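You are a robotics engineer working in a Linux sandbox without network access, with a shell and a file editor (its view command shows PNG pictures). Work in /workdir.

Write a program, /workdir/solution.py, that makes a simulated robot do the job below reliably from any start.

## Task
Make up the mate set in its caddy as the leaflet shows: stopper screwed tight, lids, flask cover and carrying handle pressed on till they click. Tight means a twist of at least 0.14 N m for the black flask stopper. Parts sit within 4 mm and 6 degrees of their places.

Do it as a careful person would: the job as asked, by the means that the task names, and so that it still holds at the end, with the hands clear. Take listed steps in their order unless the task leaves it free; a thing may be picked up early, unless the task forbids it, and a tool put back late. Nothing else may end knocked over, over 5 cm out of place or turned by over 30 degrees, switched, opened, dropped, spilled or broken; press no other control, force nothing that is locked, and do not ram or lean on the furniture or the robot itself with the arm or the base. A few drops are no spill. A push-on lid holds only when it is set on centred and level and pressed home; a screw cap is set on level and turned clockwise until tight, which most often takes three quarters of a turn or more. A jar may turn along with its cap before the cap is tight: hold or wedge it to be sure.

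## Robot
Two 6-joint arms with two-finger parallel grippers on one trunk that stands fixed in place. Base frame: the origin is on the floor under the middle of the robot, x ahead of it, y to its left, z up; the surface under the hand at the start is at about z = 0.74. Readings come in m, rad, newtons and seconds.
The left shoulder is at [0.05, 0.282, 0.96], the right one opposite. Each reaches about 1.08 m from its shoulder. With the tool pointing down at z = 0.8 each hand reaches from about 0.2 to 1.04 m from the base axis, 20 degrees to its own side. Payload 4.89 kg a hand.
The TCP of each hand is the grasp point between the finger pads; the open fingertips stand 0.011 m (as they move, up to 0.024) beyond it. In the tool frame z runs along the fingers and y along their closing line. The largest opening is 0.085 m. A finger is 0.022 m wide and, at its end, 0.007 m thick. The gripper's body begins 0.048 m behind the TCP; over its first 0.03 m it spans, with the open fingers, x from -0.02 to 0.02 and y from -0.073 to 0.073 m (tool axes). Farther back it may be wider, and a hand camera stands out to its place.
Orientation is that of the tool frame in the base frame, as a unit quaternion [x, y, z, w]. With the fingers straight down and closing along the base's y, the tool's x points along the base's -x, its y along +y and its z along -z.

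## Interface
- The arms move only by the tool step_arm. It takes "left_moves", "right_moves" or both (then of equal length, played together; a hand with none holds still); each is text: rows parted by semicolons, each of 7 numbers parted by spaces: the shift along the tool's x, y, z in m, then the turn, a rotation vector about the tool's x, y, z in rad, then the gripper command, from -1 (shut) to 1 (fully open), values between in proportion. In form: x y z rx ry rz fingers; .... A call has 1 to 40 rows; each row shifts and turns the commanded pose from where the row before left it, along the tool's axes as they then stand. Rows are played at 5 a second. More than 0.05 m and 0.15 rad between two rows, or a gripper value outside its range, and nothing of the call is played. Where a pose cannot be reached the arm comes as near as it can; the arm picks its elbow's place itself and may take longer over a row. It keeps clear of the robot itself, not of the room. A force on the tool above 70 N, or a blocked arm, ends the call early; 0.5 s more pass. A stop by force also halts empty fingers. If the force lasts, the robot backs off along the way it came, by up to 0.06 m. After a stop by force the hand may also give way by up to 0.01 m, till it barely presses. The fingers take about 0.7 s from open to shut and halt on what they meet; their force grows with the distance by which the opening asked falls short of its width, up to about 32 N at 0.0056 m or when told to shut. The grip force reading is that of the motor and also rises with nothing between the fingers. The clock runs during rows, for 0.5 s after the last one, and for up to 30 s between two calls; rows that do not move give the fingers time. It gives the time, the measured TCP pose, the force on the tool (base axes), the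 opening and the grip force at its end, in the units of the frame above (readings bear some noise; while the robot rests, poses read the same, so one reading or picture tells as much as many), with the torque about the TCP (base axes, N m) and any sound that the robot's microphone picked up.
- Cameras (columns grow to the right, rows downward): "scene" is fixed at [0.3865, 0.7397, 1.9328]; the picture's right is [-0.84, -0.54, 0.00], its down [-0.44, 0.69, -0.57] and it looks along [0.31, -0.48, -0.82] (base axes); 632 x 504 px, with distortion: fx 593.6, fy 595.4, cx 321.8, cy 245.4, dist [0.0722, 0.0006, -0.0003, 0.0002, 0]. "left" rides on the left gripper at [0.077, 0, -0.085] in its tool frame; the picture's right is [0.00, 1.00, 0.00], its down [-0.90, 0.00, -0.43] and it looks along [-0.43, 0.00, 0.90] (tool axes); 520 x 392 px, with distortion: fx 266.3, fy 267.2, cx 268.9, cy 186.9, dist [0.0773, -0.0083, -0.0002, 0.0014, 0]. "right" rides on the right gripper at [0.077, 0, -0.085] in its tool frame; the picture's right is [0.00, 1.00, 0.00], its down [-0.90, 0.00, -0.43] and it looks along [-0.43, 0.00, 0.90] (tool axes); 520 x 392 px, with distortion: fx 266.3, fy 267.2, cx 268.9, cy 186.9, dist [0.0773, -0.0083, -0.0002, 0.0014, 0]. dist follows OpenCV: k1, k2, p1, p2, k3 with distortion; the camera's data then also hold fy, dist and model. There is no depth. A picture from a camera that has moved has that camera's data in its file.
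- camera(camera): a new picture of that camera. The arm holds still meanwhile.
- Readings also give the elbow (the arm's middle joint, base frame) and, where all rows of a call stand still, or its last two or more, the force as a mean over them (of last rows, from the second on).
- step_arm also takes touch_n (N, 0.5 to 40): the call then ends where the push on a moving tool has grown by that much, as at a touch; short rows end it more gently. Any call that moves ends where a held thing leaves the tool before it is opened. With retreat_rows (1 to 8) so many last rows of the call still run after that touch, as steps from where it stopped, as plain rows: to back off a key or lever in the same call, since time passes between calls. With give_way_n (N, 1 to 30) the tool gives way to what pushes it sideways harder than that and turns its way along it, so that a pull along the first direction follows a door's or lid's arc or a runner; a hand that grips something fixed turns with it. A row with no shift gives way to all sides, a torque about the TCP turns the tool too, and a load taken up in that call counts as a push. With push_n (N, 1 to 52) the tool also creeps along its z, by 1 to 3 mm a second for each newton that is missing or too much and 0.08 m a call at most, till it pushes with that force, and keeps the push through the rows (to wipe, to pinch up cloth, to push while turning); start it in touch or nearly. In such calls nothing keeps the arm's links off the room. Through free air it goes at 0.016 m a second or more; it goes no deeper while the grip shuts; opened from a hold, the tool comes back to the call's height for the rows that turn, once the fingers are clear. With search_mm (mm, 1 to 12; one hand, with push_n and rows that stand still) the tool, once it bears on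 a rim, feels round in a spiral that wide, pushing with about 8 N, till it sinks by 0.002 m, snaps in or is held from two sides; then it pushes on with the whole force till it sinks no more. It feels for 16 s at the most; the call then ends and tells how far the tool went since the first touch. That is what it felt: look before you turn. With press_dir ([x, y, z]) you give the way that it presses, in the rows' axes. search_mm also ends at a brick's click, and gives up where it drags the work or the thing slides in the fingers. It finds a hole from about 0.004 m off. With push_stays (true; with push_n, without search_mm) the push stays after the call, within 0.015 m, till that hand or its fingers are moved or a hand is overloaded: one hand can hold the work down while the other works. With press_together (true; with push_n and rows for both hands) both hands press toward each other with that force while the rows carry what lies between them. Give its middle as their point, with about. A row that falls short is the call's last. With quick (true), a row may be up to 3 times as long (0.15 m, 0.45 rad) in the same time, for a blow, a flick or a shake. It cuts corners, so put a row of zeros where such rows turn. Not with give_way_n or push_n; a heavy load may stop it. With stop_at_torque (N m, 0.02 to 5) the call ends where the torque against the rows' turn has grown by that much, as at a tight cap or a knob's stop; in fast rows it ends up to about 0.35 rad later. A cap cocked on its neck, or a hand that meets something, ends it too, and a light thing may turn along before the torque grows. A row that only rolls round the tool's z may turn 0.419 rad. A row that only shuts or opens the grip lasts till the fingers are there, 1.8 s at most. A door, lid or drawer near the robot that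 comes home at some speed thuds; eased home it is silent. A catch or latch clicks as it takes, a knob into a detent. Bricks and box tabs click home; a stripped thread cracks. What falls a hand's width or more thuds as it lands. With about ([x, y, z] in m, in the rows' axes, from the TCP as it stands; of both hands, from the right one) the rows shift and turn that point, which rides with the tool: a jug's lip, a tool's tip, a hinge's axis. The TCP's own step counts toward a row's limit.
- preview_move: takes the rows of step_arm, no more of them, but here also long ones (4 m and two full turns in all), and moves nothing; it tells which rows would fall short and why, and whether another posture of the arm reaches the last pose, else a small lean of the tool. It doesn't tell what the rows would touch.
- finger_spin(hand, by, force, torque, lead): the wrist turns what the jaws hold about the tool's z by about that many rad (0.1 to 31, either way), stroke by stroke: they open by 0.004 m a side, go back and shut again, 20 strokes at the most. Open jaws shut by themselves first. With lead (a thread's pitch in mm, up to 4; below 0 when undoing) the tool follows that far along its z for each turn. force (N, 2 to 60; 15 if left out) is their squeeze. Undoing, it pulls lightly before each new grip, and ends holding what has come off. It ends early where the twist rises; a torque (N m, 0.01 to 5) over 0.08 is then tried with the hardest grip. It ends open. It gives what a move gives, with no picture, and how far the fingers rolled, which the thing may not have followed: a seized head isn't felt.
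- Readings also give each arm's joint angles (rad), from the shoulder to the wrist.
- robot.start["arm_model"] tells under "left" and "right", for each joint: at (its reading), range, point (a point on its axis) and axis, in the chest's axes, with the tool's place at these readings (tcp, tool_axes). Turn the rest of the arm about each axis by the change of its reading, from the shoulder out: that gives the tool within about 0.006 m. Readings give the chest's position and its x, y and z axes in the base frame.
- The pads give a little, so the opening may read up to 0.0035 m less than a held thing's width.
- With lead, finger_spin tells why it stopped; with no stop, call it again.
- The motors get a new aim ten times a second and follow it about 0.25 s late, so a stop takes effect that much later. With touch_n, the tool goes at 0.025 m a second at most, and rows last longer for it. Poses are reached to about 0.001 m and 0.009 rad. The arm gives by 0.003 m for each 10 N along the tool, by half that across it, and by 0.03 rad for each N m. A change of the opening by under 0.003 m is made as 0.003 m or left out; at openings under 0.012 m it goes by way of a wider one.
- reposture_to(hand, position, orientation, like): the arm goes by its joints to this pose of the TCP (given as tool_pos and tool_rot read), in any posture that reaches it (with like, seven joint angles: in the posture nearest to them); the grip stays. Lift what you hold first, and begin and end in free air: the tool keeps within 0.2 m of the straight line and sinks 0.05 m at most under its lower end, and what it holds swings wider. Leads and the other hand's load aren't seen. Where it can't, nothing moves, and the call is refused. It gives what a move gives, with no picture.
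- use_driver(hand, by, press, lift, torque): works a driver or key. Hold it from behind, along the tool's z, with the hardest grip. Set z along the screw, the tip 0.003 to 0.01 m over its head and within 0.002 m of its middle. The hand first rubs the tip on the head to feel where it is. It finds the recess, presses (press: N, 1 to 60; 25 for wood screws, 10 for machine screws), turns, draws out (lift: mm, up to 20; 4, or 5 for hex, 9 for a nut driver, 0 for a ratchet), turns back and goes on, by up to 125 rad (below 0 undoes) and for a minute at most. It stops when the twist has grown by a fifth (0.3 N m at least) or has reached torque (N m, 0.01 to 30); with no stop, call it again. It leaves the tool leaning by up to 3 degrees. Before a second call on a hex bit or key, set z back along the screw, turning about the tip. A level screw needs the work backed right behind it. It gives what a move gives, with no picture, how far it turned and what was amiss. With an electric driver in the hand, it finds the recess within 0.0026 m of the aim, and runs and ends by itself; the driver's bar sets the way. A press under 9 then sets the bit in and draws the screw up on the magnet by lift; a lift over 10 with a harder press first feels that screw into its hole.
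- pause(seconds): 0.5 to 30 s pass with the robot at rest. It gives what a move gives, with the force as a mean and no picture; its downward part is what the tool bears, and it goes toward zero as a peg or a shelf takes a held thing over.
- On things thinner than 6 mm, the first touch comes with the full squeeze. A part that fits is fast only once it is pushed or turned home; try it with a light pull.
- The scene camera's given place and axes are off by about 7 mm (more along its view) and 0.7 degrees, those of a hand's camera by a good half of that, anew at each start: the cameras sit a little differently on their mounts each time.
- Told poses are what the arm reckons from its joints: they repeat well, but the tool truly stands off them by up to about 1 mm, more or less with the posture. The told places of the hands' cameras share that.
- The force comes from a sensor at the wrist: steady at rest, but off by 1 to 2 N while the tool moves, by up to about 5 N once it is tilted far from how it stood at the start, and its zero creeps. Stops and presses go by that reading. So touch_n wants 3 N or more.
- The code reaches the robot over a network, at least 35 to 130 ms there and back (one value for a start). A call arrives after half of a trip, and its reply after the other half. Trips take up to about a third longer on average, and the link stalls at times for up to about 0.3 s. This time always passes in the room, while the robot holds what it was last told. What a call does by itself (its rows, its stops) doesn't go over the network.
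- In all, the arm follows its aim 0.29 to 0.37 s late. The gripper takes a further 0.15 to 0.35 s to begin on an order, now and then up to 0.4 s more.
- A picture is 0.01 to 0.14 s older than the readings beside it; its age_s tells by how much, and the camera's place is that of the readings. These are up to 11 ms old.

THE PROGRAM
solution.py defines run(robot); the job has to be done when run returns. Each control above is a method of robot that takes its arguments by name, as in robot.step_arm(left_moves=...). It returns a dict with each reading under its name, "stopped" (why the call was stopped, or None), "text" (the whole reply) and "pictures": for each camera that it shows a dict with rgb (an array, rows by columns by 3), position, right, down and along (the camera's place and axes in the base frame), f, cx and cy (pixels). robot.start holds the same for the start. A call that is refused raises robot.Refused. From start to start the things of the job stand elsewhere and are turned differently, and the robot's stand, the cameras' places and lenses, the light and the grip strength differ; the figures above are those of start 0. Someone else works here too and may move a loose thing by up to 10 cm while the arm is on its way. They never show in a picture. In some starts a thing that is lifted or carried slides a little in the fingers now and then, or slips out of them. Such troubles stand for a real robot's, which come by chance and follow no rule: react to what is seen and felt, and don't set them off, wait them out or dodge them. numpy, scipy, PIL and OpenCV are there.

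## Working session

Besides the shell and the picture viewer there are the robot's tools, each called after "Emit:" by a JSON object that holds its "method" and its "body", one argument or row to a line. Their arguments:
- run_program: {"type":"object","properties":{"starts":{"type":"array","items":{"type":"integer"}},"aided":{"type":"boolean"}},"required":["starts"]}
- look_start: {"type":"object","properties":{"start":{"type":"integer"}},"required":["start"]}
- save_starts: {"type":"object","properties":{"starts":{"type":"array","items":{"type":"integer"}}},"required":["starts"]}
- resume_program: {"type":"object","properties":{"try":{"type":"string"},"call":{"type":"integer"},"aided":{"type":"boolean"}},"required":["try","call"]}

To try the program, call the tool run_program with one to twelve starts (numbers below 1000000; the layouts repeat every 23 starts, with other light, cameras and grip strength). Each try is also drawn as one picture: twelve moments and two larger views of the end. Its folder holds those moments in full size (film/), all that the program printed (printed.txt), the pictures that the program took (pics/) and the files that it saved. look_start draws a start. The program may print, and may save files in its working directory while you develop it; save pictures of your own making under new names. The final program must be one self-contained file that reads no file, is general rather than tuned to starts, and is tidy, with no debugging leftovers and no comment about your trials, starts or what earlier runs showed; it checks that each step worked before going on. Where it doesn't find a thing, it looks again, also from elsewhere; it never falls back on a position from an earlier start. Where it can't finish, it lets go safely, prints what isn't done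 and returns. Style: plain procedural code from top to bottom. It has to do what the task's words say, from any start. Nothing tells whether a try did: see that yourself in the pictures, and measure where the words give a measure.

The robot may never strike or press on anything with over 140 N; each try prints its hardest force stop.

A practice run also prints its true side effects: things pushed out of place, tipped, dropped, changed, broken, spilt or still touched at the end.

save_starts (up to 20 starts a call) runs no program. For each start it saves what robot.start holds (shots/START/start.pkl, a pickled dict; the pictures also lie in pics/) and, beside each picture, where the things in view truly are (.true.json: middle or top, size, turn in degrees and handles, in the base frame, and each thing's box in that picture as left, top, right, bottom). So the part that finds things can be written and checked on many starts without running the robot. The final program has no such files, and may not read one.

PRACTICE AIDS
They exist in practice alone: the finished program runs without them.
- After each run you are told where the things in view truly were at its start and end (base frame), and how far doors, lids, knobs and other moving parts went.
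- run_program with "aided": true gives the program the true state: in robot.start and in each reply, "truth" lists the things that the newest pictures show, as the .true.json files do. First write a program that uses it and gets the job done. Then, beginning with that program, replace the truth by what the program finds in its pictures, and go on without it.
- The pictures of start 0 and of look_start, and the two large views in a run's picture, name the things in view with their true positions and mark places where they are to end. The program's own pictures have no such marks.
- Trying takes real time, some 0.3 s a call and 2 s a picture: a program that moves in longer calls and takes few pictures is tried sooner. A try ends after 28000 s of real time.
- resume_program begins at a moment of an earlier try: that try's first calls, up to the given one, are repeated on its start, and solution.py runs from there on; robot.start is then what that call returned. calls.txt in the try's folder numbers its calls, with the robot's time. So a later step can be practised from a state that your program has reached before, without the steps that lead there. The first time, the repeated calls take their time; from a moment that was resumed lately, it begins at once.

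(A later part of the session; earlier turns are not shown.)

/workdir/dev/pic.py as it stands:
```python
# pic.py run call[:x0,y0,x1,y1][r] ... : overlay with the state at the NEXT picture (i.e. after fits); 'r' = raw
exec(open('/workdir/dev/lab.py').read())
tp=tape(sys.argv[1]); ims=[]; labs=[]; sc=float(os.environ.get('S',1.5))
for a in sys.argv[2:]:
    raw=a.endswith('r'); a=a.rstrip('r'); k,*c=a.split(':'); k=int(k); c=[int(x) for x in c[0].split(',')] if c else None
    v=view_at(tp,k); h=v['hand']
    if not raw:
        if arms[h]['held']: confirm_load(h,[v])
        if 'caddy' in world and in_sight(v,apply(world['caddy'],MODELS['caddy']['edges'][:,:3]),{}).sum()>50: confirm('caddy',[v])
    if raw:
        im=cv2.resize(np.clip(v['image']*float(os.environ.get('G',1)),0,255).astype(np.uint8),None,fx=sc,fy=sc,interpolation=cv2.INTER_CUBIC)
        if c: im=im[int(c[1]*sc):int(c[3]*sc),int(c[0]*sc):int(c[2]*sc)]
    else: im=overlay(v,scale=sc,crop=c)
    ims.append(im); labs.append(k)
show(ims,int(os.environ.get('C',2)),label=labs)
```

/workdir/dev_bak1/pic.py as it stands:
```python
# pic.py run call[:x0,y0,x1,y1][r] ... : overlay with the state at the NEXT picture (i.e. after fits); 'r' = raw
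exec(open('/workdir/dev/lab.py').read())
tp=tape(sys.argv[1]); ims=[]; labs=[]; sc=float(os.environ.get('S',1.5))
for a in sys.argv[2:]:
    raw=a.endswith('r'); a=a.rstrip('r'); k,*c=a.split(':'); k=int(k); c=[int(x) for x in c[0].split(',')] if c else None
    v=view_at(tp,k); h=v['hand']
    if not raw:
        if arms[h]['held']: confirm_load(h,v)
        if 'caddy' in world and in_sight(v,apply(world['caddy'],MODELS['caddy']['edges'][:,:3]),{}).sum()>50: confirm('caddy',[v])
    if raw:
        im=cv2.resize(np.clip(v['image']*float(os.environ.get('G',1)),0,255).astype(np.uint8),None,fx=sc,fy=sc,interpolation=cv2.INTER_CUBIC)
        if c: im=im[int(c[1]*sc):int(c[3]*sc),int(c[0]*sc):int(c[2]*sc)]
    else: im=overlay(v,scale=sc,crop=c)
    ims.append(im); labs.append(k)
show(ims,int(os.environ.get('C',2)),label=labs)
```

```bash
cd /workdir/dev; cat p5_see.py
```

```text
# ---------------------------------------------------------------- pictures

def make_view(hand, picture):
    """A picture with everything that is needed to draw the models into it."""
    u, _, v = np.linalg.svd(np.column_stack([picture['right'], picture['down'], picture['along']]))
    view = dict(hand=hand, focus=np.array([picture['f'], picture['fy']]), middle=np.array([picture['cx'], picture['cy']]),
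                bend=picture['dist'], image=cv2.GaussianBlur(picture['rgb'].astype(np.float32), (0, 0), 0.6))
    view = taken_from(view, pose(picture['position'], u @ v) @ inverse(CAMERA))
    view['glare'] = view['image'][..., 0] > 244
    view['image'] *= 160 / table_colour(view)
    return view


def taken_from(view, tool):
    """The view with its hand and load at that tool pose, and with balls for its fingers and for the other arm."""
    arm, partner = arms[view['hand']], other(view['hand'])
    own = gripper_balls(arm['width'])
    own = own[own[:, 3] < 0.015]
    middles, radii = arm_balls(partner, arms[partner]['at'][None], arms[partner]['width'], None)
    ahead = apply(inverse(tool @ CAMERA), middles[0])
    theirs = np.c_[middles[0], radii * 0.9][(ahead[:, 2] > 0.08) & (ahead[:, 2] > 0.6 * np.abs(ahead[:, :2]).max(1))]
    return dict(view, tool=tool, width=arm['width'], balls=np.vstack([np.c_[apply(tool, own[:, :3]), own[:, 3]], theirs]),
                loads={a['held']: (tool if a is arm else a['at']) @ a['hold'] for a in arms.values() if a['held']})


def table_colour(view):
    """The colour in which the table top shows; it is the white balance of the picture."""
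    points = table_grid(0.012)
    points = points[(points[:, 0] < 1.02) & (np.abs(points[:, 1] - 0.08) < 0.42)] + Z * world['table'][2, 3]
    samples = value_at(view['image'], pixels(view, apply(inverse(camera_of(view)), points[in_sight(view, points, {})])))
    samples = samples[(np.abs(samples / (samples[:, 1:2] + 1) - [1, 1, 0.95]) < 0.11).all(1) & (samples[:, 1] > 60)]
    if len(samples) > 40:
        arms[view['hand']]['white'] = np.median(samples, axis=0)
    return arms[view['hand']]['white']


def table_grid(step):
    return np.stack(np.meshgrid(np.arange(0.61, 1.17, step), np.arange(-0.62, 0.8, step), 0), -1).reshape(-1, 3)


def camera_of(view):
    return view['tool'] @ arms[view['hand']]['camera']


def pixels(view, points):
    """Where points, given in the camera's axes, lie in the picture."""
    depth = np.maximum(points[..., 2], 0.01)
    x, y = points[..., 0] / depth, points[..., 1] / depth
    r = np.minimum(x * x + y * y, 3)
    k1, k2, p1, p2 = view['bend'][:4]
    gain = 1 + r * (k1 + k2 * r) + 2 * (p1 * y + p2 * x)
    return np.stack([x * gain + p2 * r, y * gain + p1 * r], -1) * view['focus'] + view['middle']


def in_frame(view, spots):
    height, width = view['image'].shape[:2]
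    return (spots[..., 0] > 4) & (spots[..., 1] > 4) & (spots[..., 0] < width - 5) & (spots[..., 1] < height - 20)


def in_sight(view, points, things):
    """Which points of the room the view shows, with the fingers and the things (name: pose) in the way."""
    camera = camera_of(view)
    eye, local = camera[:3, 3], apply(inverse(camera), points)
    seen = in_frame(view, pixels(view, local)) & (local[:, 2] > 0.03)
    which = np.flatnonzero(seen)
    if not len(which):
        return seen
    far = np.linalg.norm(points[which] - eye, axis=1, keepdims=True)
    rays = (points[which] - eye) / far

    def passes(middles, radii):
        ahead = rays @ (middles - eye).T
        along = np.minimum(np.maximum(ahead, 0), far)
        return along * (along - 2 * ahead) < radii ** 2 - dot(middles - eye, middles - eye)

    free = ~passes(view['balls'][:, :3], view['balls'][:, 3] + 0.0015).any(1)
    solid = [(MODELS[name], T) for name, T in things.items() if 'kind' in MODELS[name]]
    close = passes(np.array([apply(T, m['centre']) for m, T in solid]).reshape(-1, 3), np.array([m['reach'] for m, _ in solid]))
    for k in np.flatnonzero(close.any(0)):
        near, back = np.flatnonzero(free & close[:, k]), inverse(solid[k][1])
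        free[near] = ~hidden(solid[k][0], apply(back, points[which[near]]), apply(back, eye), -0.0003)
    seen[which] = free
    return seen


def edge_marks(view, m, T, things):
    """The visible edge points of a model: where they are in the room and the picture, and the edges' normals there."""
    camera = camera_of(view)
    points, ways, real = outline(m, apply(inverse(T), camera[:3, 3]))
    if things is not None:
        real &= in_sight(view, apply(T, points), things)
    points, ways = points[real], ways[real]
    local = apply(inverse(camera) @ T, points)
    spots = pixels(view, local)
    ahead = pixels(view, apply(inverse(camera) @ T, points + ways * 1e-4)) - spots
    length = np.linalg.norm(ahead, axis=1)
    keep = length * local[:, 2] / view['focus'][0] > 0.25e-4
    return apply(T, points[keep]), spots[keep], ahead[keep, ::-1] * [1, -1] / length[keep, None]


def nearest_edges(view, spots, normals, span):
    """How far along its normal each spot lies from an edge of the picture, and how clear that edge is (0 to 1)."""
    if not len(spots):
        return np.zeros(0), np.zeros(0)
    ticks = np.arange(-span - 1, span + 1.01, 0.5)
    across = spots[:, None] + normals[:, None] * ticks[:, None]
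    profile = 0
    for shift in (-1.5, 0, 1.5):
        grid = (across + normals[:, None, ::-1] * [-shift, shift]).astype(np.float32)
        profile = profile + cv2.remap(view['image'], grid, None, cv2.INTER_LINEAR, borderMode=cv2.BORDER_REPLICATE) / 3
    slope = np.linalg.norm(profile[:, 2:] - profile[:, :-2], axis=2)
    before, here, after = slope[:, :-2], slope[:, 1:-1], slope[:, 2:]
    merit = ((here >= after) & (here > before)) * np.sqrt(here) * np.exp(-0.5 * (ticks[2:-2] / span) ** 2)
    best = np.arange(len(spots)), merit.argmax(1)
    a, b, c = before[best], here[best], after[best]
    offsets = ticks[2:-2][best[1]] + np.clip(0.25 * (a - c) / np.minimum(a - 2 * b + c, -1e-6), -0.25, 0.25)
    return offsets, (merit[best] > 0) * b * b / (b * b + 100)


def pads_model(width):
    """The edges of the finger pads, which stand at known places in every picture of a hand."""
    tip, half, edges = fingertip(width) / MM, width / 2 / MM, []
    for s in BOTH:
        edges += [line([x, s * (half + y), tip - 35], [x, s * (half + y), tip - 6], 3)
                  for x, y in ((11.2, 1.5), (11.2, 6.6), (-10.5, -0.1))]
        edges.append(line([11.2, s * (half + 2.3), tip - 38.5], [11.2, s * (half + 6), tip - 38.5], 1))
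        edges.append(line([-5, s * half, tip - 1.4], [5, s * half, tip - 1.4], 2))
    return model(edges=edges)


def fit(views, priors, spans, mounts=(), pivot=None):
    """Moves things till their edges meet those of the pictures, and returns their poses.

    priors gives for each name a pose and by how much it may be off: three shifts and three turns, about its middle
    or in the axes of the pivot. The camera mounts of the hands in mounts are corrected along with them.
    """
    names = list(priors) + list(mounts)
    frames = {name: pose(apply(T, MODELS[name]['centre'])) if pivot is None else pivot for name, (T, _) in priors.items()}
    stiffness = np.concatenate([priors[name][1] for name in priors] + [MOUNT_PLAY] * len(mounts)) ** -2.0
    state = np.concatenate([np.zeros(6)] * len(priors) + [difference(CAMERA, arms[hand]['camera']) for hand in mounts]).reshape(-1, 6)

    def poses():
        return {name: F @ nudge(state[k]) @ inverse(F) @ priors[name][0] for k, (name, F) in enumerate(frames.items())}

    for span in spans:
        rows, misses, weights, now = [], [], [], poses()
        for view in views:
            camera, calibrating = camera_of(view), view['hand'] in mounts
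            marks = {name: edge_marks(view, MODELS[name], T, {**world, **view['loads'], **now}) for name, T in now.items()}
            if calibrating:
                marks['pads'] = edge_marks(view, pads_model(view['width']), view['tool'], None)
            for name, (points, spots, normals) in marks.items():
                offsets, clear = nearest_edges(view, spots, normals, span)
                local = apply(inverse(camera), points)
                pull = np.c_[normals, -dot(normals, local[:, :2]) / local[:, 2]] * view['focus'][0] / local[:, 2:]
                row = np.zeros((len(points), len(names), 6))
                if name in frames:
                    own = pull @ camera[:3, :3].T @ frames[name][:3, :3]
                    row[:, names.index(name)] = np.c_[own, np.cross(apply(inverse(frames[name]), points) - state[names.index(name), :3], own)]
                if calibrating:
                    row[:, names.index(view['hand'])] = -np.c_[pull, np.cross(local, pull)]
                rows.append(row.reshape(len(points), 6 * len(names)))
                misses.append(offsets)
                weights.append(clear)
        rows, misses, weights = np.vstack(rows), np.concatenate(misses), np.concatenate(weights)
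        step = np.zeros(state.size)
        for width in (1, 0.6, 0.4, 0.3, 0.3):
            weighted = rows.T * weights / (1 + ((misses - rows @ step) / (span * width)) ** 2) ** 2
            step = np.linalg.solve(weighted @ rows + np.diag(stiffness), weighted @ misses - stiffness * state.ravel())
        state += step.reshape(-1, 6)
        for hand in mounts:
            arms[hand]['camera'] = CAMERA @ nudge(state[names.index(hand)])
    return poses()


PALETTE = [   # as in COLOURS: log brightness, log red / green and log blue / green against the table, and their play
    (-0.05, 0.0, 0.0, 0.25, 0.022, 0.025), (-0.05, 0.22, -0.29, 0.25, 0.05, 0.055), (-0.8, 0.44, -0.33, 0.38, 0.08, 0.14),
    (-0.85, -0.2, 0.29, 0.3, 0.1, 0.1), (-0.6, -0.26, -0.52, 0.4, 0.1, 0.17), (-0.5, 0.95, -0.08, 0.5, 0.2, 0.14),
    (-0.3, 0.29, -1.15, 0.2, 0.06, 0.35), (0.33, 0.05, 0.02, 0.15, 0.04, 0.04), (-1.0, 0.08, 0.0, 0.38, 0.05, 0.05),
    (-0.25, 0.14, -0.12, 0.3, 0.06, 0.09), (-1.4, 0.3, -0.12, 0.3, 0.09, 0.07)]
MOUNT_PLAY = np.array([0.005, 0.005, 0.005, 0.012, 0.012, 0.012])
FLAT = np.array([0.02, 0.02, 0.0003, 0.001, 0.001, 0.2])
FREE = np.array([0.01, 0.01, 0.01, 0.3, 0.3, 0.3])


def value_at(chart, spots):
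    spots = np.rint(spots).astype(int)
    return chart[np.clip(spots[..., 1], 0, chart.shape[0] - 1), np.clip(spots[..., 0], 0, chart.shape[1] - 1)]


def as_bytes(layers):
    return np.dstack([np.clip(layer * 255 + 0.5, 1, 255).astype(np.uint8) for layer in layers])


def shades(view):
    """For each pixel, how well it suits each of the colours (1 to 255; 0 on the fingers)."""
    if 'shades' not in view:
        r, g, b = np.moveaxis(np.log((view['image'] + 1) / 160), 2, 0)
        warmth = np.where(view['glare'], np.maximum(r - g, 0.8 * (g - b)), r - g)
        features = np.log(view['image'].mean(2) / 160 + 0.01), warmth, b - g
        odds = []
        for shade in PALETTE:
            off = sum(((value - mean) / play) ** 2 for value, mean, play in zip(features, shade[:3], shade[3:]))
            odds.append((1 + off / 4) ** -4 / float(np.sqrt(np.prod(shade[3:]))))
        share = dict(zip(COLOURS, odds / (sum(odds) + 0.002)))
        share['steel'], share['white'] = share['steel'] + share['white'], share['white'] + share['steel'] / 3
        share['dark'], share['brown'] = share['dark'] + share['brown'] + share['black'], share['brown'] + share['dark']
        view['shades'] = as_bytes(list(share.values()))
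        local = apply(inverse(camera_of(view)), view['balls'][:, :3])
        sizes = view['balls'][:, 3] / np.maximum(local[:, 2], 0.01) * view['focus'][0]
        fingers = np.zeros(r.shape, np.uint8)
        for spot, size in zip(np.rint(pixels(view, local)).astype(int).tolist(), sizes):
            cv2.circle(fingers, spot, int(size * 1.1 + 4), 1, -1)
        view['shades'][fingers > 0] = 0
    return view['shades']


def ridges(view, blur):
    """For eight directions of the normal, how clear an edge there is near each pixel."""
    if ('ridges', blur) not in view:
        gx, gy = (cv2.Sobel(view['image'], cv2.CV_32F, *d) / 8 for d in ((1, 0), (0, 1)))
        xx, xy, yy = (np.einsum('ijk,ijk->ij', a, b) for a, b in ((gx, gx), (gx, gy), (gy, gy)))
        clear, normal = (xx + yy) / (xx + yy + 100), np.arctan2(2 * xy, xx - yy)
        layers = [cv2.GaussianBlur(clear * np.exp(4.3 * (np.cos(normal - float(a)) - 1)), (0, 0), blur) for a in circle(8)]
        view['ridges', blur] = as_bytes([layer * blur / 1.2 for layer in layers])
    return view['ridges', blur]


def ridge_support(view, spots, normals, blur):
    layer = np.rint(np.arctan2(normals[:, 1], normals[:, 0]) * 8 / np.pi).astype(int) % 8
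    chart = ridges(view, blur)
    x, y = (np.clip(np.rint(spots[..., k]).astype(int), 0, chart.shape[1 - k] - 1) for k in (0, 1))
    return chart[y, x, layer] / 255


def find_mount(hand, views):
    """Finds from the finger pads where the camera sits on the hand."""
    arms[hand]['camera'] = CAMERA
    ticks = np.arange(-14, 14.1, 1) * MM
    shifts = np.stack(np.meshgrid(ticks, ticks, ticks[::2]), -1).reshape(-1, 3)
    support = 0
    for view in views:
        points, _, normals = edge_marks(view, pads_model(view['width']), view['tool'], None)
        local = apply(inverse(camera_of(view)), points[::2])
        support = support + ridge_support(view, pixels(view, local - shifts[:, None]), normals[::2], 1.5).mean(1)
    arms[hand]['camera'] = CAMERA @ pose(shifts[support.argmax()])
    fit(views, {}, (3, 2, 2), [hand])
```

```bash
cd /workdir/dev; export OMP_NUM_THREADS=1 OPENBLAS_NUM_THREADS=1; S=3.2 C=4 python pic.py 022_start45 521:200,170,340,390r 521:200,170,340,390 526:200,170,340,390r 526:200,170,340,390 2>&1 | tail -3
```

```text
  load straw [ 2.2 -0.1 -0.5] [ 0.1  1.7 -0. ] n38 e72 w54 c48
  load straw [ 3.6 -0.  -0.6] [ 0.   2.4 -0. ] n40 e65 w63 c63
  near caddy [-0.   0.4 -0.1] [ 0.  0. -0.] n255 e55 w54 c76
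```

View /workdir/v/a.png

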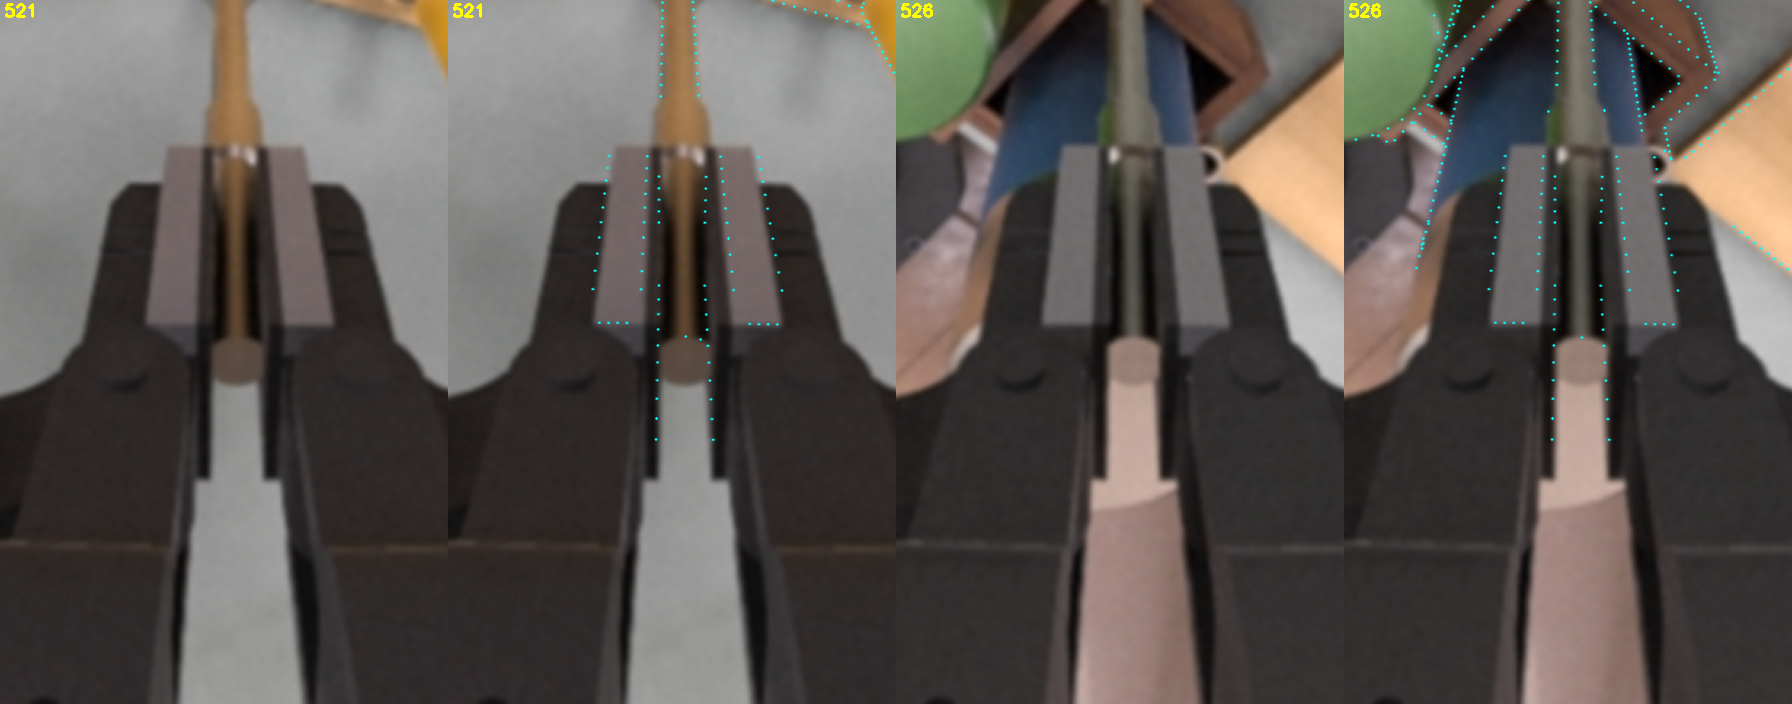

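```bash
cd /workdir/dev; export OMP_NUM_THREADS=1 OPENBLAS_NUM_THREADS=1; S=5 C=4 python pic.py 022_start45 521:230,90,320,220r 521:230,90,320,220 526:230,90,320,220r 526:230,90,320,220 2>&1 | tail -3
```

```text
  load straw [ 2.2 -0.1 -0.5] [ 0.1  1.7 -0. ] n38 e72 w54 c48
  load straw [ 3.6 -0.  -0.6] [ 0.   2.4 -0. ] n40 e65 w63 c63
  near caddy [-0.   0.4 -0.1] [ 0.  0. -0.] n255 e55 w54 c76
```

View /workdir/v/a.png

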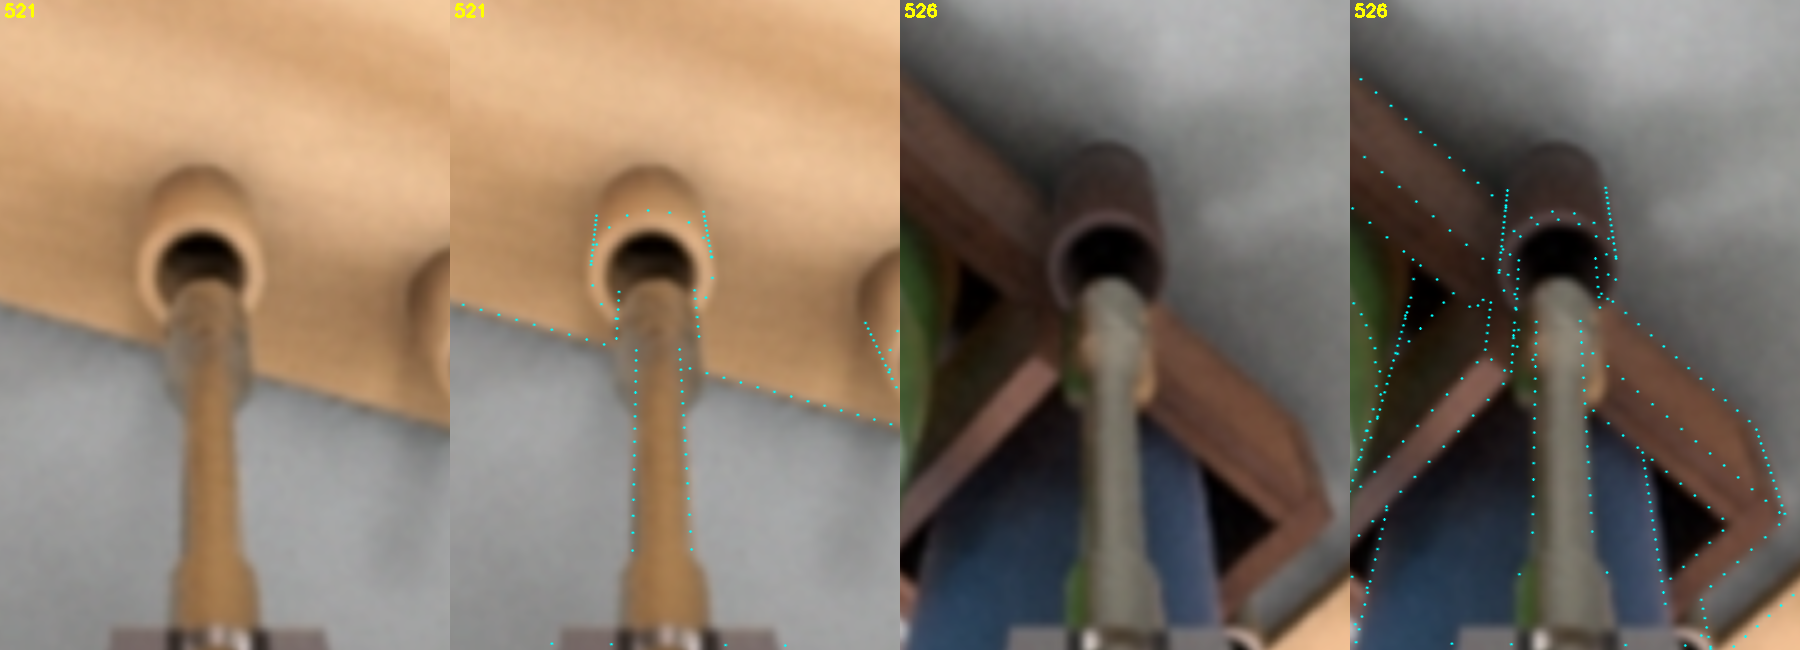

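```bash
cd /workdir; sed -n 22,44p runs/022_start23/log.txt | cut -c1-150; echo ...; sed -n 228,273p runs/022_start23/log.txt | grep -v "^#.*step" | cut -c1-150; echo ...;  sed -n 322,354p runs/022_start23/log.txt | grep -v "^#.*step" | cut -c1-150
```

```text
  divider 3 [920.7 279.4 783.5] y0 T0 n204 e74 w65 c93
  straw [930.6 374.1 825.7] y-1 T0 n158 e74 w65 c51
  brush [930.6 434.1 813. ] y7 T0 n166 e68 w57 c84
  flask [855.8 429.1 821.7] y1 T0 n467 e75 w67 c74
  mate [705.7 306.5 790.3] y-2 T1 n359 e76 w76 c78
  green tin [1004.5 -125.   783.3] y55 T15 n270 e68 w67 c94
  red tin [ 894.6 -295.   788.6] y-7 T0 n439 e70 w66 c64
  green lid [ 664.1 -145.8  764.1] y114 T13 n227 e70 w67 c97
  red lid [ 679.6 -313.4  769. ] y4 T1 n217 e73 w71 c97
  stopper [863.6 355.3 765.2] y3 T0 n188 e76 w75 c93
  pourer 1 [1000.1 -291.1  760.2] y-34 T23 n236 e79 w76 c82
  pourer 2 [ 818.5 -297.6  763.7] y-177 T0 n226 e91 w89 c96
  cover [675.5 481.4 768.6] y177 T12 n221 e67 w61 c76
==== caddy call 28 t 73
plan caddy right pitch 0 lean 0/0 roll -137/-64 open 33/33 room 12.0/12.0 to [741.5  40.  740. ]
#32 pic right
  near caddy [-0.4 -0.2  0.4] [ 0. -0. -0.] n278 e82 w80 c67
#34 t119 step r {'touch_n': 6} F [0.1 0.4 0.6] M [-7.  3.  2.] w33.3 
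#35 pic right
  near caddy [ 0.  -0.   0.4] [ 0.  -0.1  0. ] n421 e61 w59 c55
width 0.0 9.0
TROUBLE the fingers did not get hold of the caddy
#43 pic left
...
     rest green tin [1003.9 -125.2  784.3] est-true [-0.1  0.8  1.3] T14/14
plan green tin right pitch 35 lean 23/35 roll 157/104 open 79/79 room 10.1/9.1 to [741.7   8.2 747.7]
#179 pic right
  near green tin [ 0.5  0.5 -0.2] [ 0.3 -0.3  0.2] n107 e87 w84 c50
#182 pic right
  near green tin [ 0.2 -0.1 -0.3] [-0.1  0.   0.1] n206 e84 w83 c50
width 55.3 55.2
grip off [-0.2 -0.2  0.3  2.5 -1.9  4.9]
#185 pic right
  load green tin [-0.4  0.   0.4] [ 0.  -0.4  0. ] n94 e77 w73 c50
     held est-true [ 0.2  1.1 -0. ] T14/14
#187 pic right
  load green tin [-2.3  0.1 -1.5] [-0.  -4.5 -0. ] n87 e88 w86 c50
     held est-true [-0.4 -0.6  0.3] T4/0
  near caddy [-0.6  3.3  0.4] [ 0.1  0.  -0.1] n358 e76 w73 c83
#190 pic right
  load green tin [-0.4  0.  -0.7] [-0.  -1.3 -0. ] n87 e86 w84 c50
     held est-true [-0.3 -0.9  0.9] T1/4
     host caddy est-true [-0.8  2.5  0.4] T0/0
#193 pic right
  load green tin [-0. -0. -0.] [-0. -0. -0.] n86 e86 w83 c50
     held est-true [ 0.1 -1.6  0.9] T0/6
touch (0, 0) 63.5 [-0.3  1.1 63.5  4.7  5.6 -4.3]
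touch (0, 1) 63.5 [ 0.   1.1 63.5  2.1 -5.3  4.5]
touch (0, -1) 63.1 [ 0.5 -1.2 63.1  1.8 -5.3 -4.4]
touch (1.3, 0) 63.0 [ 0.8 -0.2 63.  -3.7  4.2  5.2]
touch (-1.3, 0) 63.0 [-1.8  0.7 63.   6.7  6.  -3.2]
touch (1.4, 1.8) 63.0 [ 1.7  1.6 63.  -1.7 -6.1 -1.6]
touch (-1.4, -1.8) 63.2 [-1.2 -2.7 63.2 -8.2 -0.3  5.4]
touch (1.4, -1.8) 62.2 [ 1.1 -1.  62.2  7.2  5.5 -1.9]
touch (-1.4, 1.8) 63.0 [-1.5  1.4 63.   0.1 -1.6 -0.8]
touch (0, 3) 62.6 [ 0.1  2.7 62.6 -1.2 -0.3 -0.3]
touch (0, -3) 62.6 [-0.8 -3.  62.6 -1.2 -0.3 -0.3]
TROUBLE the green tin does not go in
...
  load green tin [-1.1  0.1  0. ] [-0.  -0.2 -0. ] n87 e85 w83 c50
     held est-true [-0.3 -3.  -1.2] T0/8
  near caddy [-1.1  2.1  0.4] [ 0.1  0.  -0.1] n334 e80 w75 c78
#236 pic right
  load green tin [-0.   0.  -0.2] [-0.  -0.2 -0. ] n85 e82 w78 c50
     held est-true [ 0.3 -3.1 -0.6] T0/8
     host caddy est-true [-1.   2.3  0.4] T0/0
#239 pic right
  load green tin [-0.  0.  0.] [-0.   0.1 -0. ] n86 e83 w79 c50
     held est-true [ 0.5 -2.2  0. ] T0/8
touch (0, 0) 61.6 [ 0.4  0.8 61.6  6.6  1.1  0.3]
touch (0, 1) 62.0 [-0.4  0.7 62.  -2.8  2.   2.9]
touch (0, -1) 61.7 [ 1.  -0.8 61.7  0.9 -5.7  1.4]
touch (1.3, 0) 61.6 [ 1.1  0.2 61.6  4.3 -0.   1.7]
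touch (-1.3, 0) 62.2 [-2.  -0.6 62.2 -2.7  4.7  2.9]
touch (1.4, 1.8) 61.6 [ 1.4  1.8 61.6  1.1 -6.2 -6.2]
touch (-1.4, -1.8) 61.8 [-1.7 -1.6 61.8 -2.2  5.2  4.2]
touch (1.4, -1.8) 61.6 [ 1.4 -2.1 61.6  0.9 -1.2 -3.1]
touch (-1.4, 1.8) 62.0 [-2.   2.3 62.   2.8  0.5 -2.2]
touch (0, 3) 61.6 [ 0.4  3.2 61.7  0.5 -2.6  0.1]
touch (0, -3) 61.6 [ 0.2 -2.9 61.6  0.5 -2.6  0.1]
TROUBLE the green tin does not go in
```

```bash
cd /workdir; sed -n 545,572p runs/022_start23/log.txt | cut -c1-150; echo ...; sed -n 272,296p runs/022_start35/log.txt | cut -c1-150; echo ...;  sed -n 303,327p runs/022_start45/log.txt | cut -c1-150
```

```text
#400 pic left
  load stopper [-0.1  0.   0.1] [-0.  -0.3 -0. ] n63 e66 w60 c69
     held est-true [ 0.2 -1.4 -0.7] T1/2
  near caddy [-0.1  0.4 -0.1] [ 0. -0.  0.] n305 e73 w71 c78
  near flask [ 0.2 -0.3  0. ] [0.  0.1 0.1] n135 e77 w73 c67
#403 pic left
  load stopper [ 0.3 -0.  -0.4] [0.  0.1 0. ] n63 e59 w57 c61
     held est-true [-0.3 -0.7  0.4] T0/2
     host flask est-true [-0.6 -0.8 -0.1] T0/0
#405 t879 step l {'touch_n': 5} F [0.3 0.5 2.2] M [-11.   1.  -1.] w39.5 stop 7: touch
touch (0, 0) 1.0 [ 0.   0.2  1.   2.2 -2.7  3. ]
#408 pic left
  near caddy [ 0.1 -0.1  0.1] [ 0. -0.  0.] n348 e71 w66 c81
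  near stopper [2.  0.2 0. ] [-0. -0. -0.] n66 e51 w45 c90
screw right [743.6 -60.  848.1] [ 98.5   0.9 -17.1] 15
#412 pic right
  near flask [1.1 1.8 0.1] [0. 0. 0.] n87 e71 w51 c83
#414 t900 step r {'touch_n': 6} F [-1.5 -0.3  1.6] M [ 5. 20.  7.] w75.2 
#415 pic right
  near flask [ 0.7 -0.   0.2] [ 0.1 -0.   0.3] n141 e74 w51 c78
width 54.8 55.2
#419 pic left
  near flask [2.8 0.4 0. ] [-0. -0.  0.] n70 e75 w71 c55
  near caddy [0.2 0.1 0. ] [0.  0.  0.1] n225 e68 w62 c72
  far stopper [-0.3 -5.8 -0. ] [ 0. -0.  0.] n69 e37 w35 c48
#422 pic left
   truth [('e flask', -125.0, [0.748, 0.89]), ('stopper', -72.0, [0.883, 0.912])]
TROUBLE the stopper does not sit in its place
...
#221 pic left
  near stopper [-0.6 -0.3 -0.1] [0.  0.2 0.6] n73 e62 w50 c76
#223 t525 step l {'touch_n': 6} F [-0.3  0.9  2.1] M [ -2.  23. -13.] w64.0 
#224 pic left
  near stopper [ 0.1  0.1 -0.1] [0.  0.9 0.6] n147 e64 w50 c50
width 39.2 40.0
grip off [  0.5   0.1   0.    7.8 -13.9   5.3]
#227 pic left
  load stopper [ 0.5 -0.   0.8] [ 0.   1.4 -0. ] n59 e66 w50 c66
     held est-true [0.8 1.5 0.2] T61/62
#229 pic left
  load stopper [-0.  -0.   0.1] [ 0.   0.1 -0. ] n60 e61 w57 c79
     held est-true [1.1 1.2 0.5] T0/1
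  near caddy [0.2 0.  0.1] [ 0. -0. -0.] n193 e71 w68 c86
  near flask [0.1 0.7 0.1] [ 0.1  0.1 -0. ] n134 e69 w66 c69
#232 pic left
  load stopper [ 0.2 -0.  -0.3] [0.  0.4 0. ] n59 e51 w49 c80
     held est-true [1.1 0.9 0.4] T0/1
     host flask est-true [1.9 1.5 0.1] T0/0
#234 t544 step l {'touch_n': 5} F [ 0.4 -0.3  1.2] M [18.  0.  1.] w39.2 stop 7: touch
touch (0, 0) 1.6 [-0.5  0.2  1.6 -4.4  5.7 -1.7]
#237 pic left
  near caddy [-0.1  0.1  0.1] [ 0. -0.  0.] n288 e68 w62 c71
  near stopper [ 0.2 -2.  -0. ] [ 0. -0.  0.] n67 e38 w37 c90
TROUBLE the stopper does not sit in its place
...
  near caddy [-0.3 -0.  -0.1] [-0.  0. -0.] n270 e77 w66 c71
  near flask [-0.2 -0.2 -0. ] [0.  0.1 0. ] n131 e74 w72 c59
#246 pic left
  load stopper [ 0.3 -0.1 -0.3] [ 0.  -0.1 -0. ] n67 e55 w52 c82
     held est-true [-1.5  0.   0.2] T0/2
     host flask est-true [-0.6  0.4 -0.1] T0/0
#248 t544 step l {'touch_n': 5} F [ 0.2 -0.4  1.8] M [ 5. -4.  2.] w40.1 stop 7: touch
touch (0, 0) 1.2 [ 0.6  0.   1.2  2.3 -3.2 -4.7]
#251 pic left
  near caddy [ 0.   0.3 -0. ] [-0. -0.  0.] n333 e71 w68 c84
  near stopper [ 2.3  0.4 -0. ] [-0.  0.  0.] n71 e48 w43 c91
screw right [682.5  20.7 841. ] [ 69.2  70.2 -17. ] 15
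#255 pic right
  far flask [ 2.7 -1.9 -0.1] [-0.  0. -0.] n86 e78 w51 c88
#257 t565 step r {'touch_n': 6} F [ 1.9  0.7 -1.7] M [ 8. -4. 14.] w74.8 
#258 pic right
  near flask [-0.1 -0.1 -0.2] [-0.  0.  0.] n133 e80 w51 c80
width 55.1 55.2
#262 pic left
  near flask [2.5 0.2 0.1] [-0. -0.  0.] n70 e67 w63 c58
  near caddy [ 0.1 -0.4  0. ] [0. 0. 0.] n185 e70 w61 c68
  near stopper [ 0.3 -1.1  0. ] [-0. -0. -0.] n69 e37 w34 c57
#265 pic left
   truth [('e flask', -165.0, [0.748, 0.89]), ('stopper', -20.0, [0.883, 0.912])]
TROUBLE the stopper does not sit in its place
```

```bash
cd /workdir; sed -n 385,427p runs/022_start35/log.txt | grep -v "^#.*step" | cut -c1-150; echo ...; sed -n 345,386p runs/022_start88/log.txt | grep -v "^#.*step" | cut -c1-150; echo ...;  sed -n 487,530p runs/022_start88/log.txt | grep -v "^#.*step" | cut -c1-150
```

```text
#320 pic left
  near pourer 1 [-0.1  0.1 -0.1] [0.1 0.2 0. ] n133 e83 w80 c66
width 18.0 17.6
grip off [ 0.3 -0.4 -0.6  1.7 -3.7  0.7]
#323 pic left
  load pourer 1 [ 0.1 -0.   0.2] [ 0.  -0.3  0. ] n47 e68 w64 c40
     held est-true [0.8 1.6 1.2] T0/1
#325 pic left
  load pourer 1 [ 1.1  0.1 -1.2] [-0.   0.4  0. ] n50 e67 w65 c39
     held est-true [0.2 2.1 2.2] T1/1
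  far caddy [1.9 1.4 0.1] [-0.  -0.  -0.1] n163 e76 w50 c69
  near green tin [-0.1  0.2  0.2] [ 0.  -0.   0.1] n124 e78 w75 c52
#328 pic left
  load pourer 1 [ 0.3 -0.  -0.5] [ 0.   0.2 -0. ] n50 e74 w73 c31
     held est-true [0.  2.5 2.3] T0/1
     host green tin est-true [1.4 0.9 0.3] T0/0
#331 pic left
  load pourer 1 [ 0.1  0.  -0.2] [-0.  -0.5  0. ] n49 e71 w68 c29
     held est-true [-0.6  3.   2.7] T0/1
touch (0, 0) 9.3 [ 0.8 -0.5  9.3 -1.3 -7.7 -1.4]
touch (0, 1) 9.2 [-0.2  1.7  9.2  4.6 -4.6  8.5]
touch (0, -1) 9.3 [ 0.4 -1.5  9.3  1.   2.5 -0.4]
touch (1.3, 0) 8.4 [ 1.2 -0.1  8.4  1.   2.5 -0.4]
touch (-1.3, 0) 8.5 [-1.6  0.8  8.5 -7.9 -2.1 -0.4]
touch (1.4, 1.8) 8.7 [ 0.9  1.8  8.7  2.7  3.5 -0.4]
touch (-1.4, -1.8) 5.7 [-1.8 -2.3  5.7  5.4  2.6 -0.4]
touch (1.4, -1.8) 7.8 [ 1.9 -1.5  7.8 -1.7 -1.1 -0.4]
touch (-1.4, 1.8) 10.3 [-1.2  1.9 10.3 -1.7 -1.1 -0.4]
touch (0, 3) 10.2 [-0.2  2.8 10.2 -3.5 -2.  -0.4]
touch (0, -3) 7.0 [-0.2 -3.1  7.   4.5  4.4  1.4]
TROUBLE the pourer 1 does not go in
...
#297 pic right
  near pourer 1 [ 0.  -0.   0.1] [-0.  0. -0.] n127 e85 w84 c81
width 18.2 17.6
grip off [ 0.5  0.1  0.  -4.2 -0.2 -0.6]
#300 pic right
  load pourer 1 [ 1.4 -0.  -1.6] [0.  0.5 0. ] n42 e82 w77 c49
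     held est-true [0.  0.9 3. ] T1/0
#302 pic right
  load pourer 1 [ 0.1 -0.  -0.1] [0.  0.1 0. ] n42 e85 w76 c48
     held est-true [ 0.1 -1.   2.7] T0/0
  near caddy [ 0.1 -0.2  0.1] [-0.  -0.1  0.1] n177 e65 w60 c78
  near green tin [0.2 0.1 0.1] [-0.   0.  -0.1] n136 e71 w70 c58
#305 pic right
  load pourer 1 [ 0.6 -0.  -0.7] [0.  0.2 0. ] n42 e80 w71 c48
     held est-true [-0.1 -0.5  3.2] T0/1
     host green tin est-true [1.3 0.  0.3] T0/0
#308 pic right
  load pourer 1 [-0. -0. -0.] [0. 0. 0.] n42 e83 w76 c47
     held est-true [-0.5 -0.7  3.1] T0/1
touch (0, 0) 9.6 [ 0.3  0.1  9.6  5.1 -2.   4.5]
touch (0, 1) 9.3 [ 0.2  1.4  9.3 -2.3  3.  -0.8]
touch (0, -1) 9.7 [-0.3 -1.7  9.7 -2.3  3.  -0.8]
touch (1.3, 0) 9.2 [ 0.8  0.4  9.2  5.2  0.1 -1.1]
touch (-1.3, 0) 8.8 [-0.7 -0.1  8.8 -7.6 -5.6  5.7]
touch (1.4, 1.8) 9.5 [ 1.1  2.3  9.5  5.2  0.1 -1.1]
touch (-1.4, -1.8) 9.6 [-1.1 -1.7  9.6 -2.4  3.  -3.4]
touch (1.4, -1.8) 9.8 [ 1.5 -2.   9.8  4.4 -1.8 -1.8]
touch (-1.4, 1.8) 8.9 [-1.   2.1  8.9 -2.8  1.1  5.5]
touch (0, 3) 9.6 [-0.6  3.1  9.6 -3.1  1.1 -3.4]
touch (0, -3) 10.3 [ 0.5 -4.1 10.3  6.2 -2.5 -3.7]
TROUBLE the pourer 1 does not go in
...
  near pourer 2 [ 0.7 -0.2  0.1] [ 0.  0. -0.] n70 e91 w89 c91
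#396 pic right
  near pourer 2 [-0.1 -0.   0. ] [ 0.  0. -0.] n130 e84 w82 c73
width 18.2 17.6
grip off [ 0.3  0.1  0.3  1.  -4.2  2. ]
#399 pic right
  load pourer 2 [ 1.4 -0.  -1.5] [0.  0.5 0. ] n42 e83 w77 c50
     held est-true [0.3 0.  2.3] T1/0
#401 pic right
  load pourer 2 [ 0.3 -0.  -0.3] [0.  0.2 0. ] n42 e87 w83 c54
     held est-true [ 0.3 -0.4  2.7] T1/1
  near caddy [-0.1 -0.4  0.7] [-0.1  0.  -0.1] n297 e78 w75 c87
  near red tin [-0.  -0.1  0.2] [-0.  0.  0.] n123 e86 w81 c51
#404 pic right
  load pourer 2 [ 0.5 -0.  -0.6] [0.  0.2 0. ] n42 e85 w80 c43
     held est-true [-0.1 -0.7  3.2] T0/1
     host red tin est-true [ 1.1 -0.4  0.9] T0/0
#407 pic right
  load pourer 2 [-1.3  0.   0.4] [ 0.  -5.4 -0. ] n41 e84 w76 c42
     held est-true [0.  0.4 2.3] T5/7
touch (0, 0) 7.2 [  3.2   0.3   7.2   3.5 -92.4   0.2]
touch (0, 1) 8.1 [-0.8  1.2  8.1 -1.1 -2.7  3.5]
touch (0, -1) 7.9 [ 0.5 -1.6  7.9 -2.2  5.4  3.6]
touch (1.3, 0) 7.6 [ 0.6  0.5  7.6 -1.8 -2.8 -4.7]
touch (-1.3, 0) 7.5 [-1.3 -0.9  7.5 -1.1 -2.7  3.5]
touch (1.4, 1.8) 8.5 [ 1.9  3.   8.5  2.7  2.7 -7. ]
touch (-1.4, -1.8) 8.4 [-1.8 -2.3  8.4  1.7  3.   5.3]
touch (1.4, -1.8) 8.2 [ 1.4 -2.   8.2  3.5  2.8  3.1]
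touch (-1.4, 1.8) 8.0 [-1.6  1.7  8.  -6.2 -6.3 -4.3]
touch (0, 3) 8.7 [ 0.7  3.5  8.7  2.5  0.7 -7. ]
touch (0, -3) 8.6 [-0.3 -3.8  8.6  3.3  0.8  3.1]
TROUBLE the pourer 2 does not go in
```

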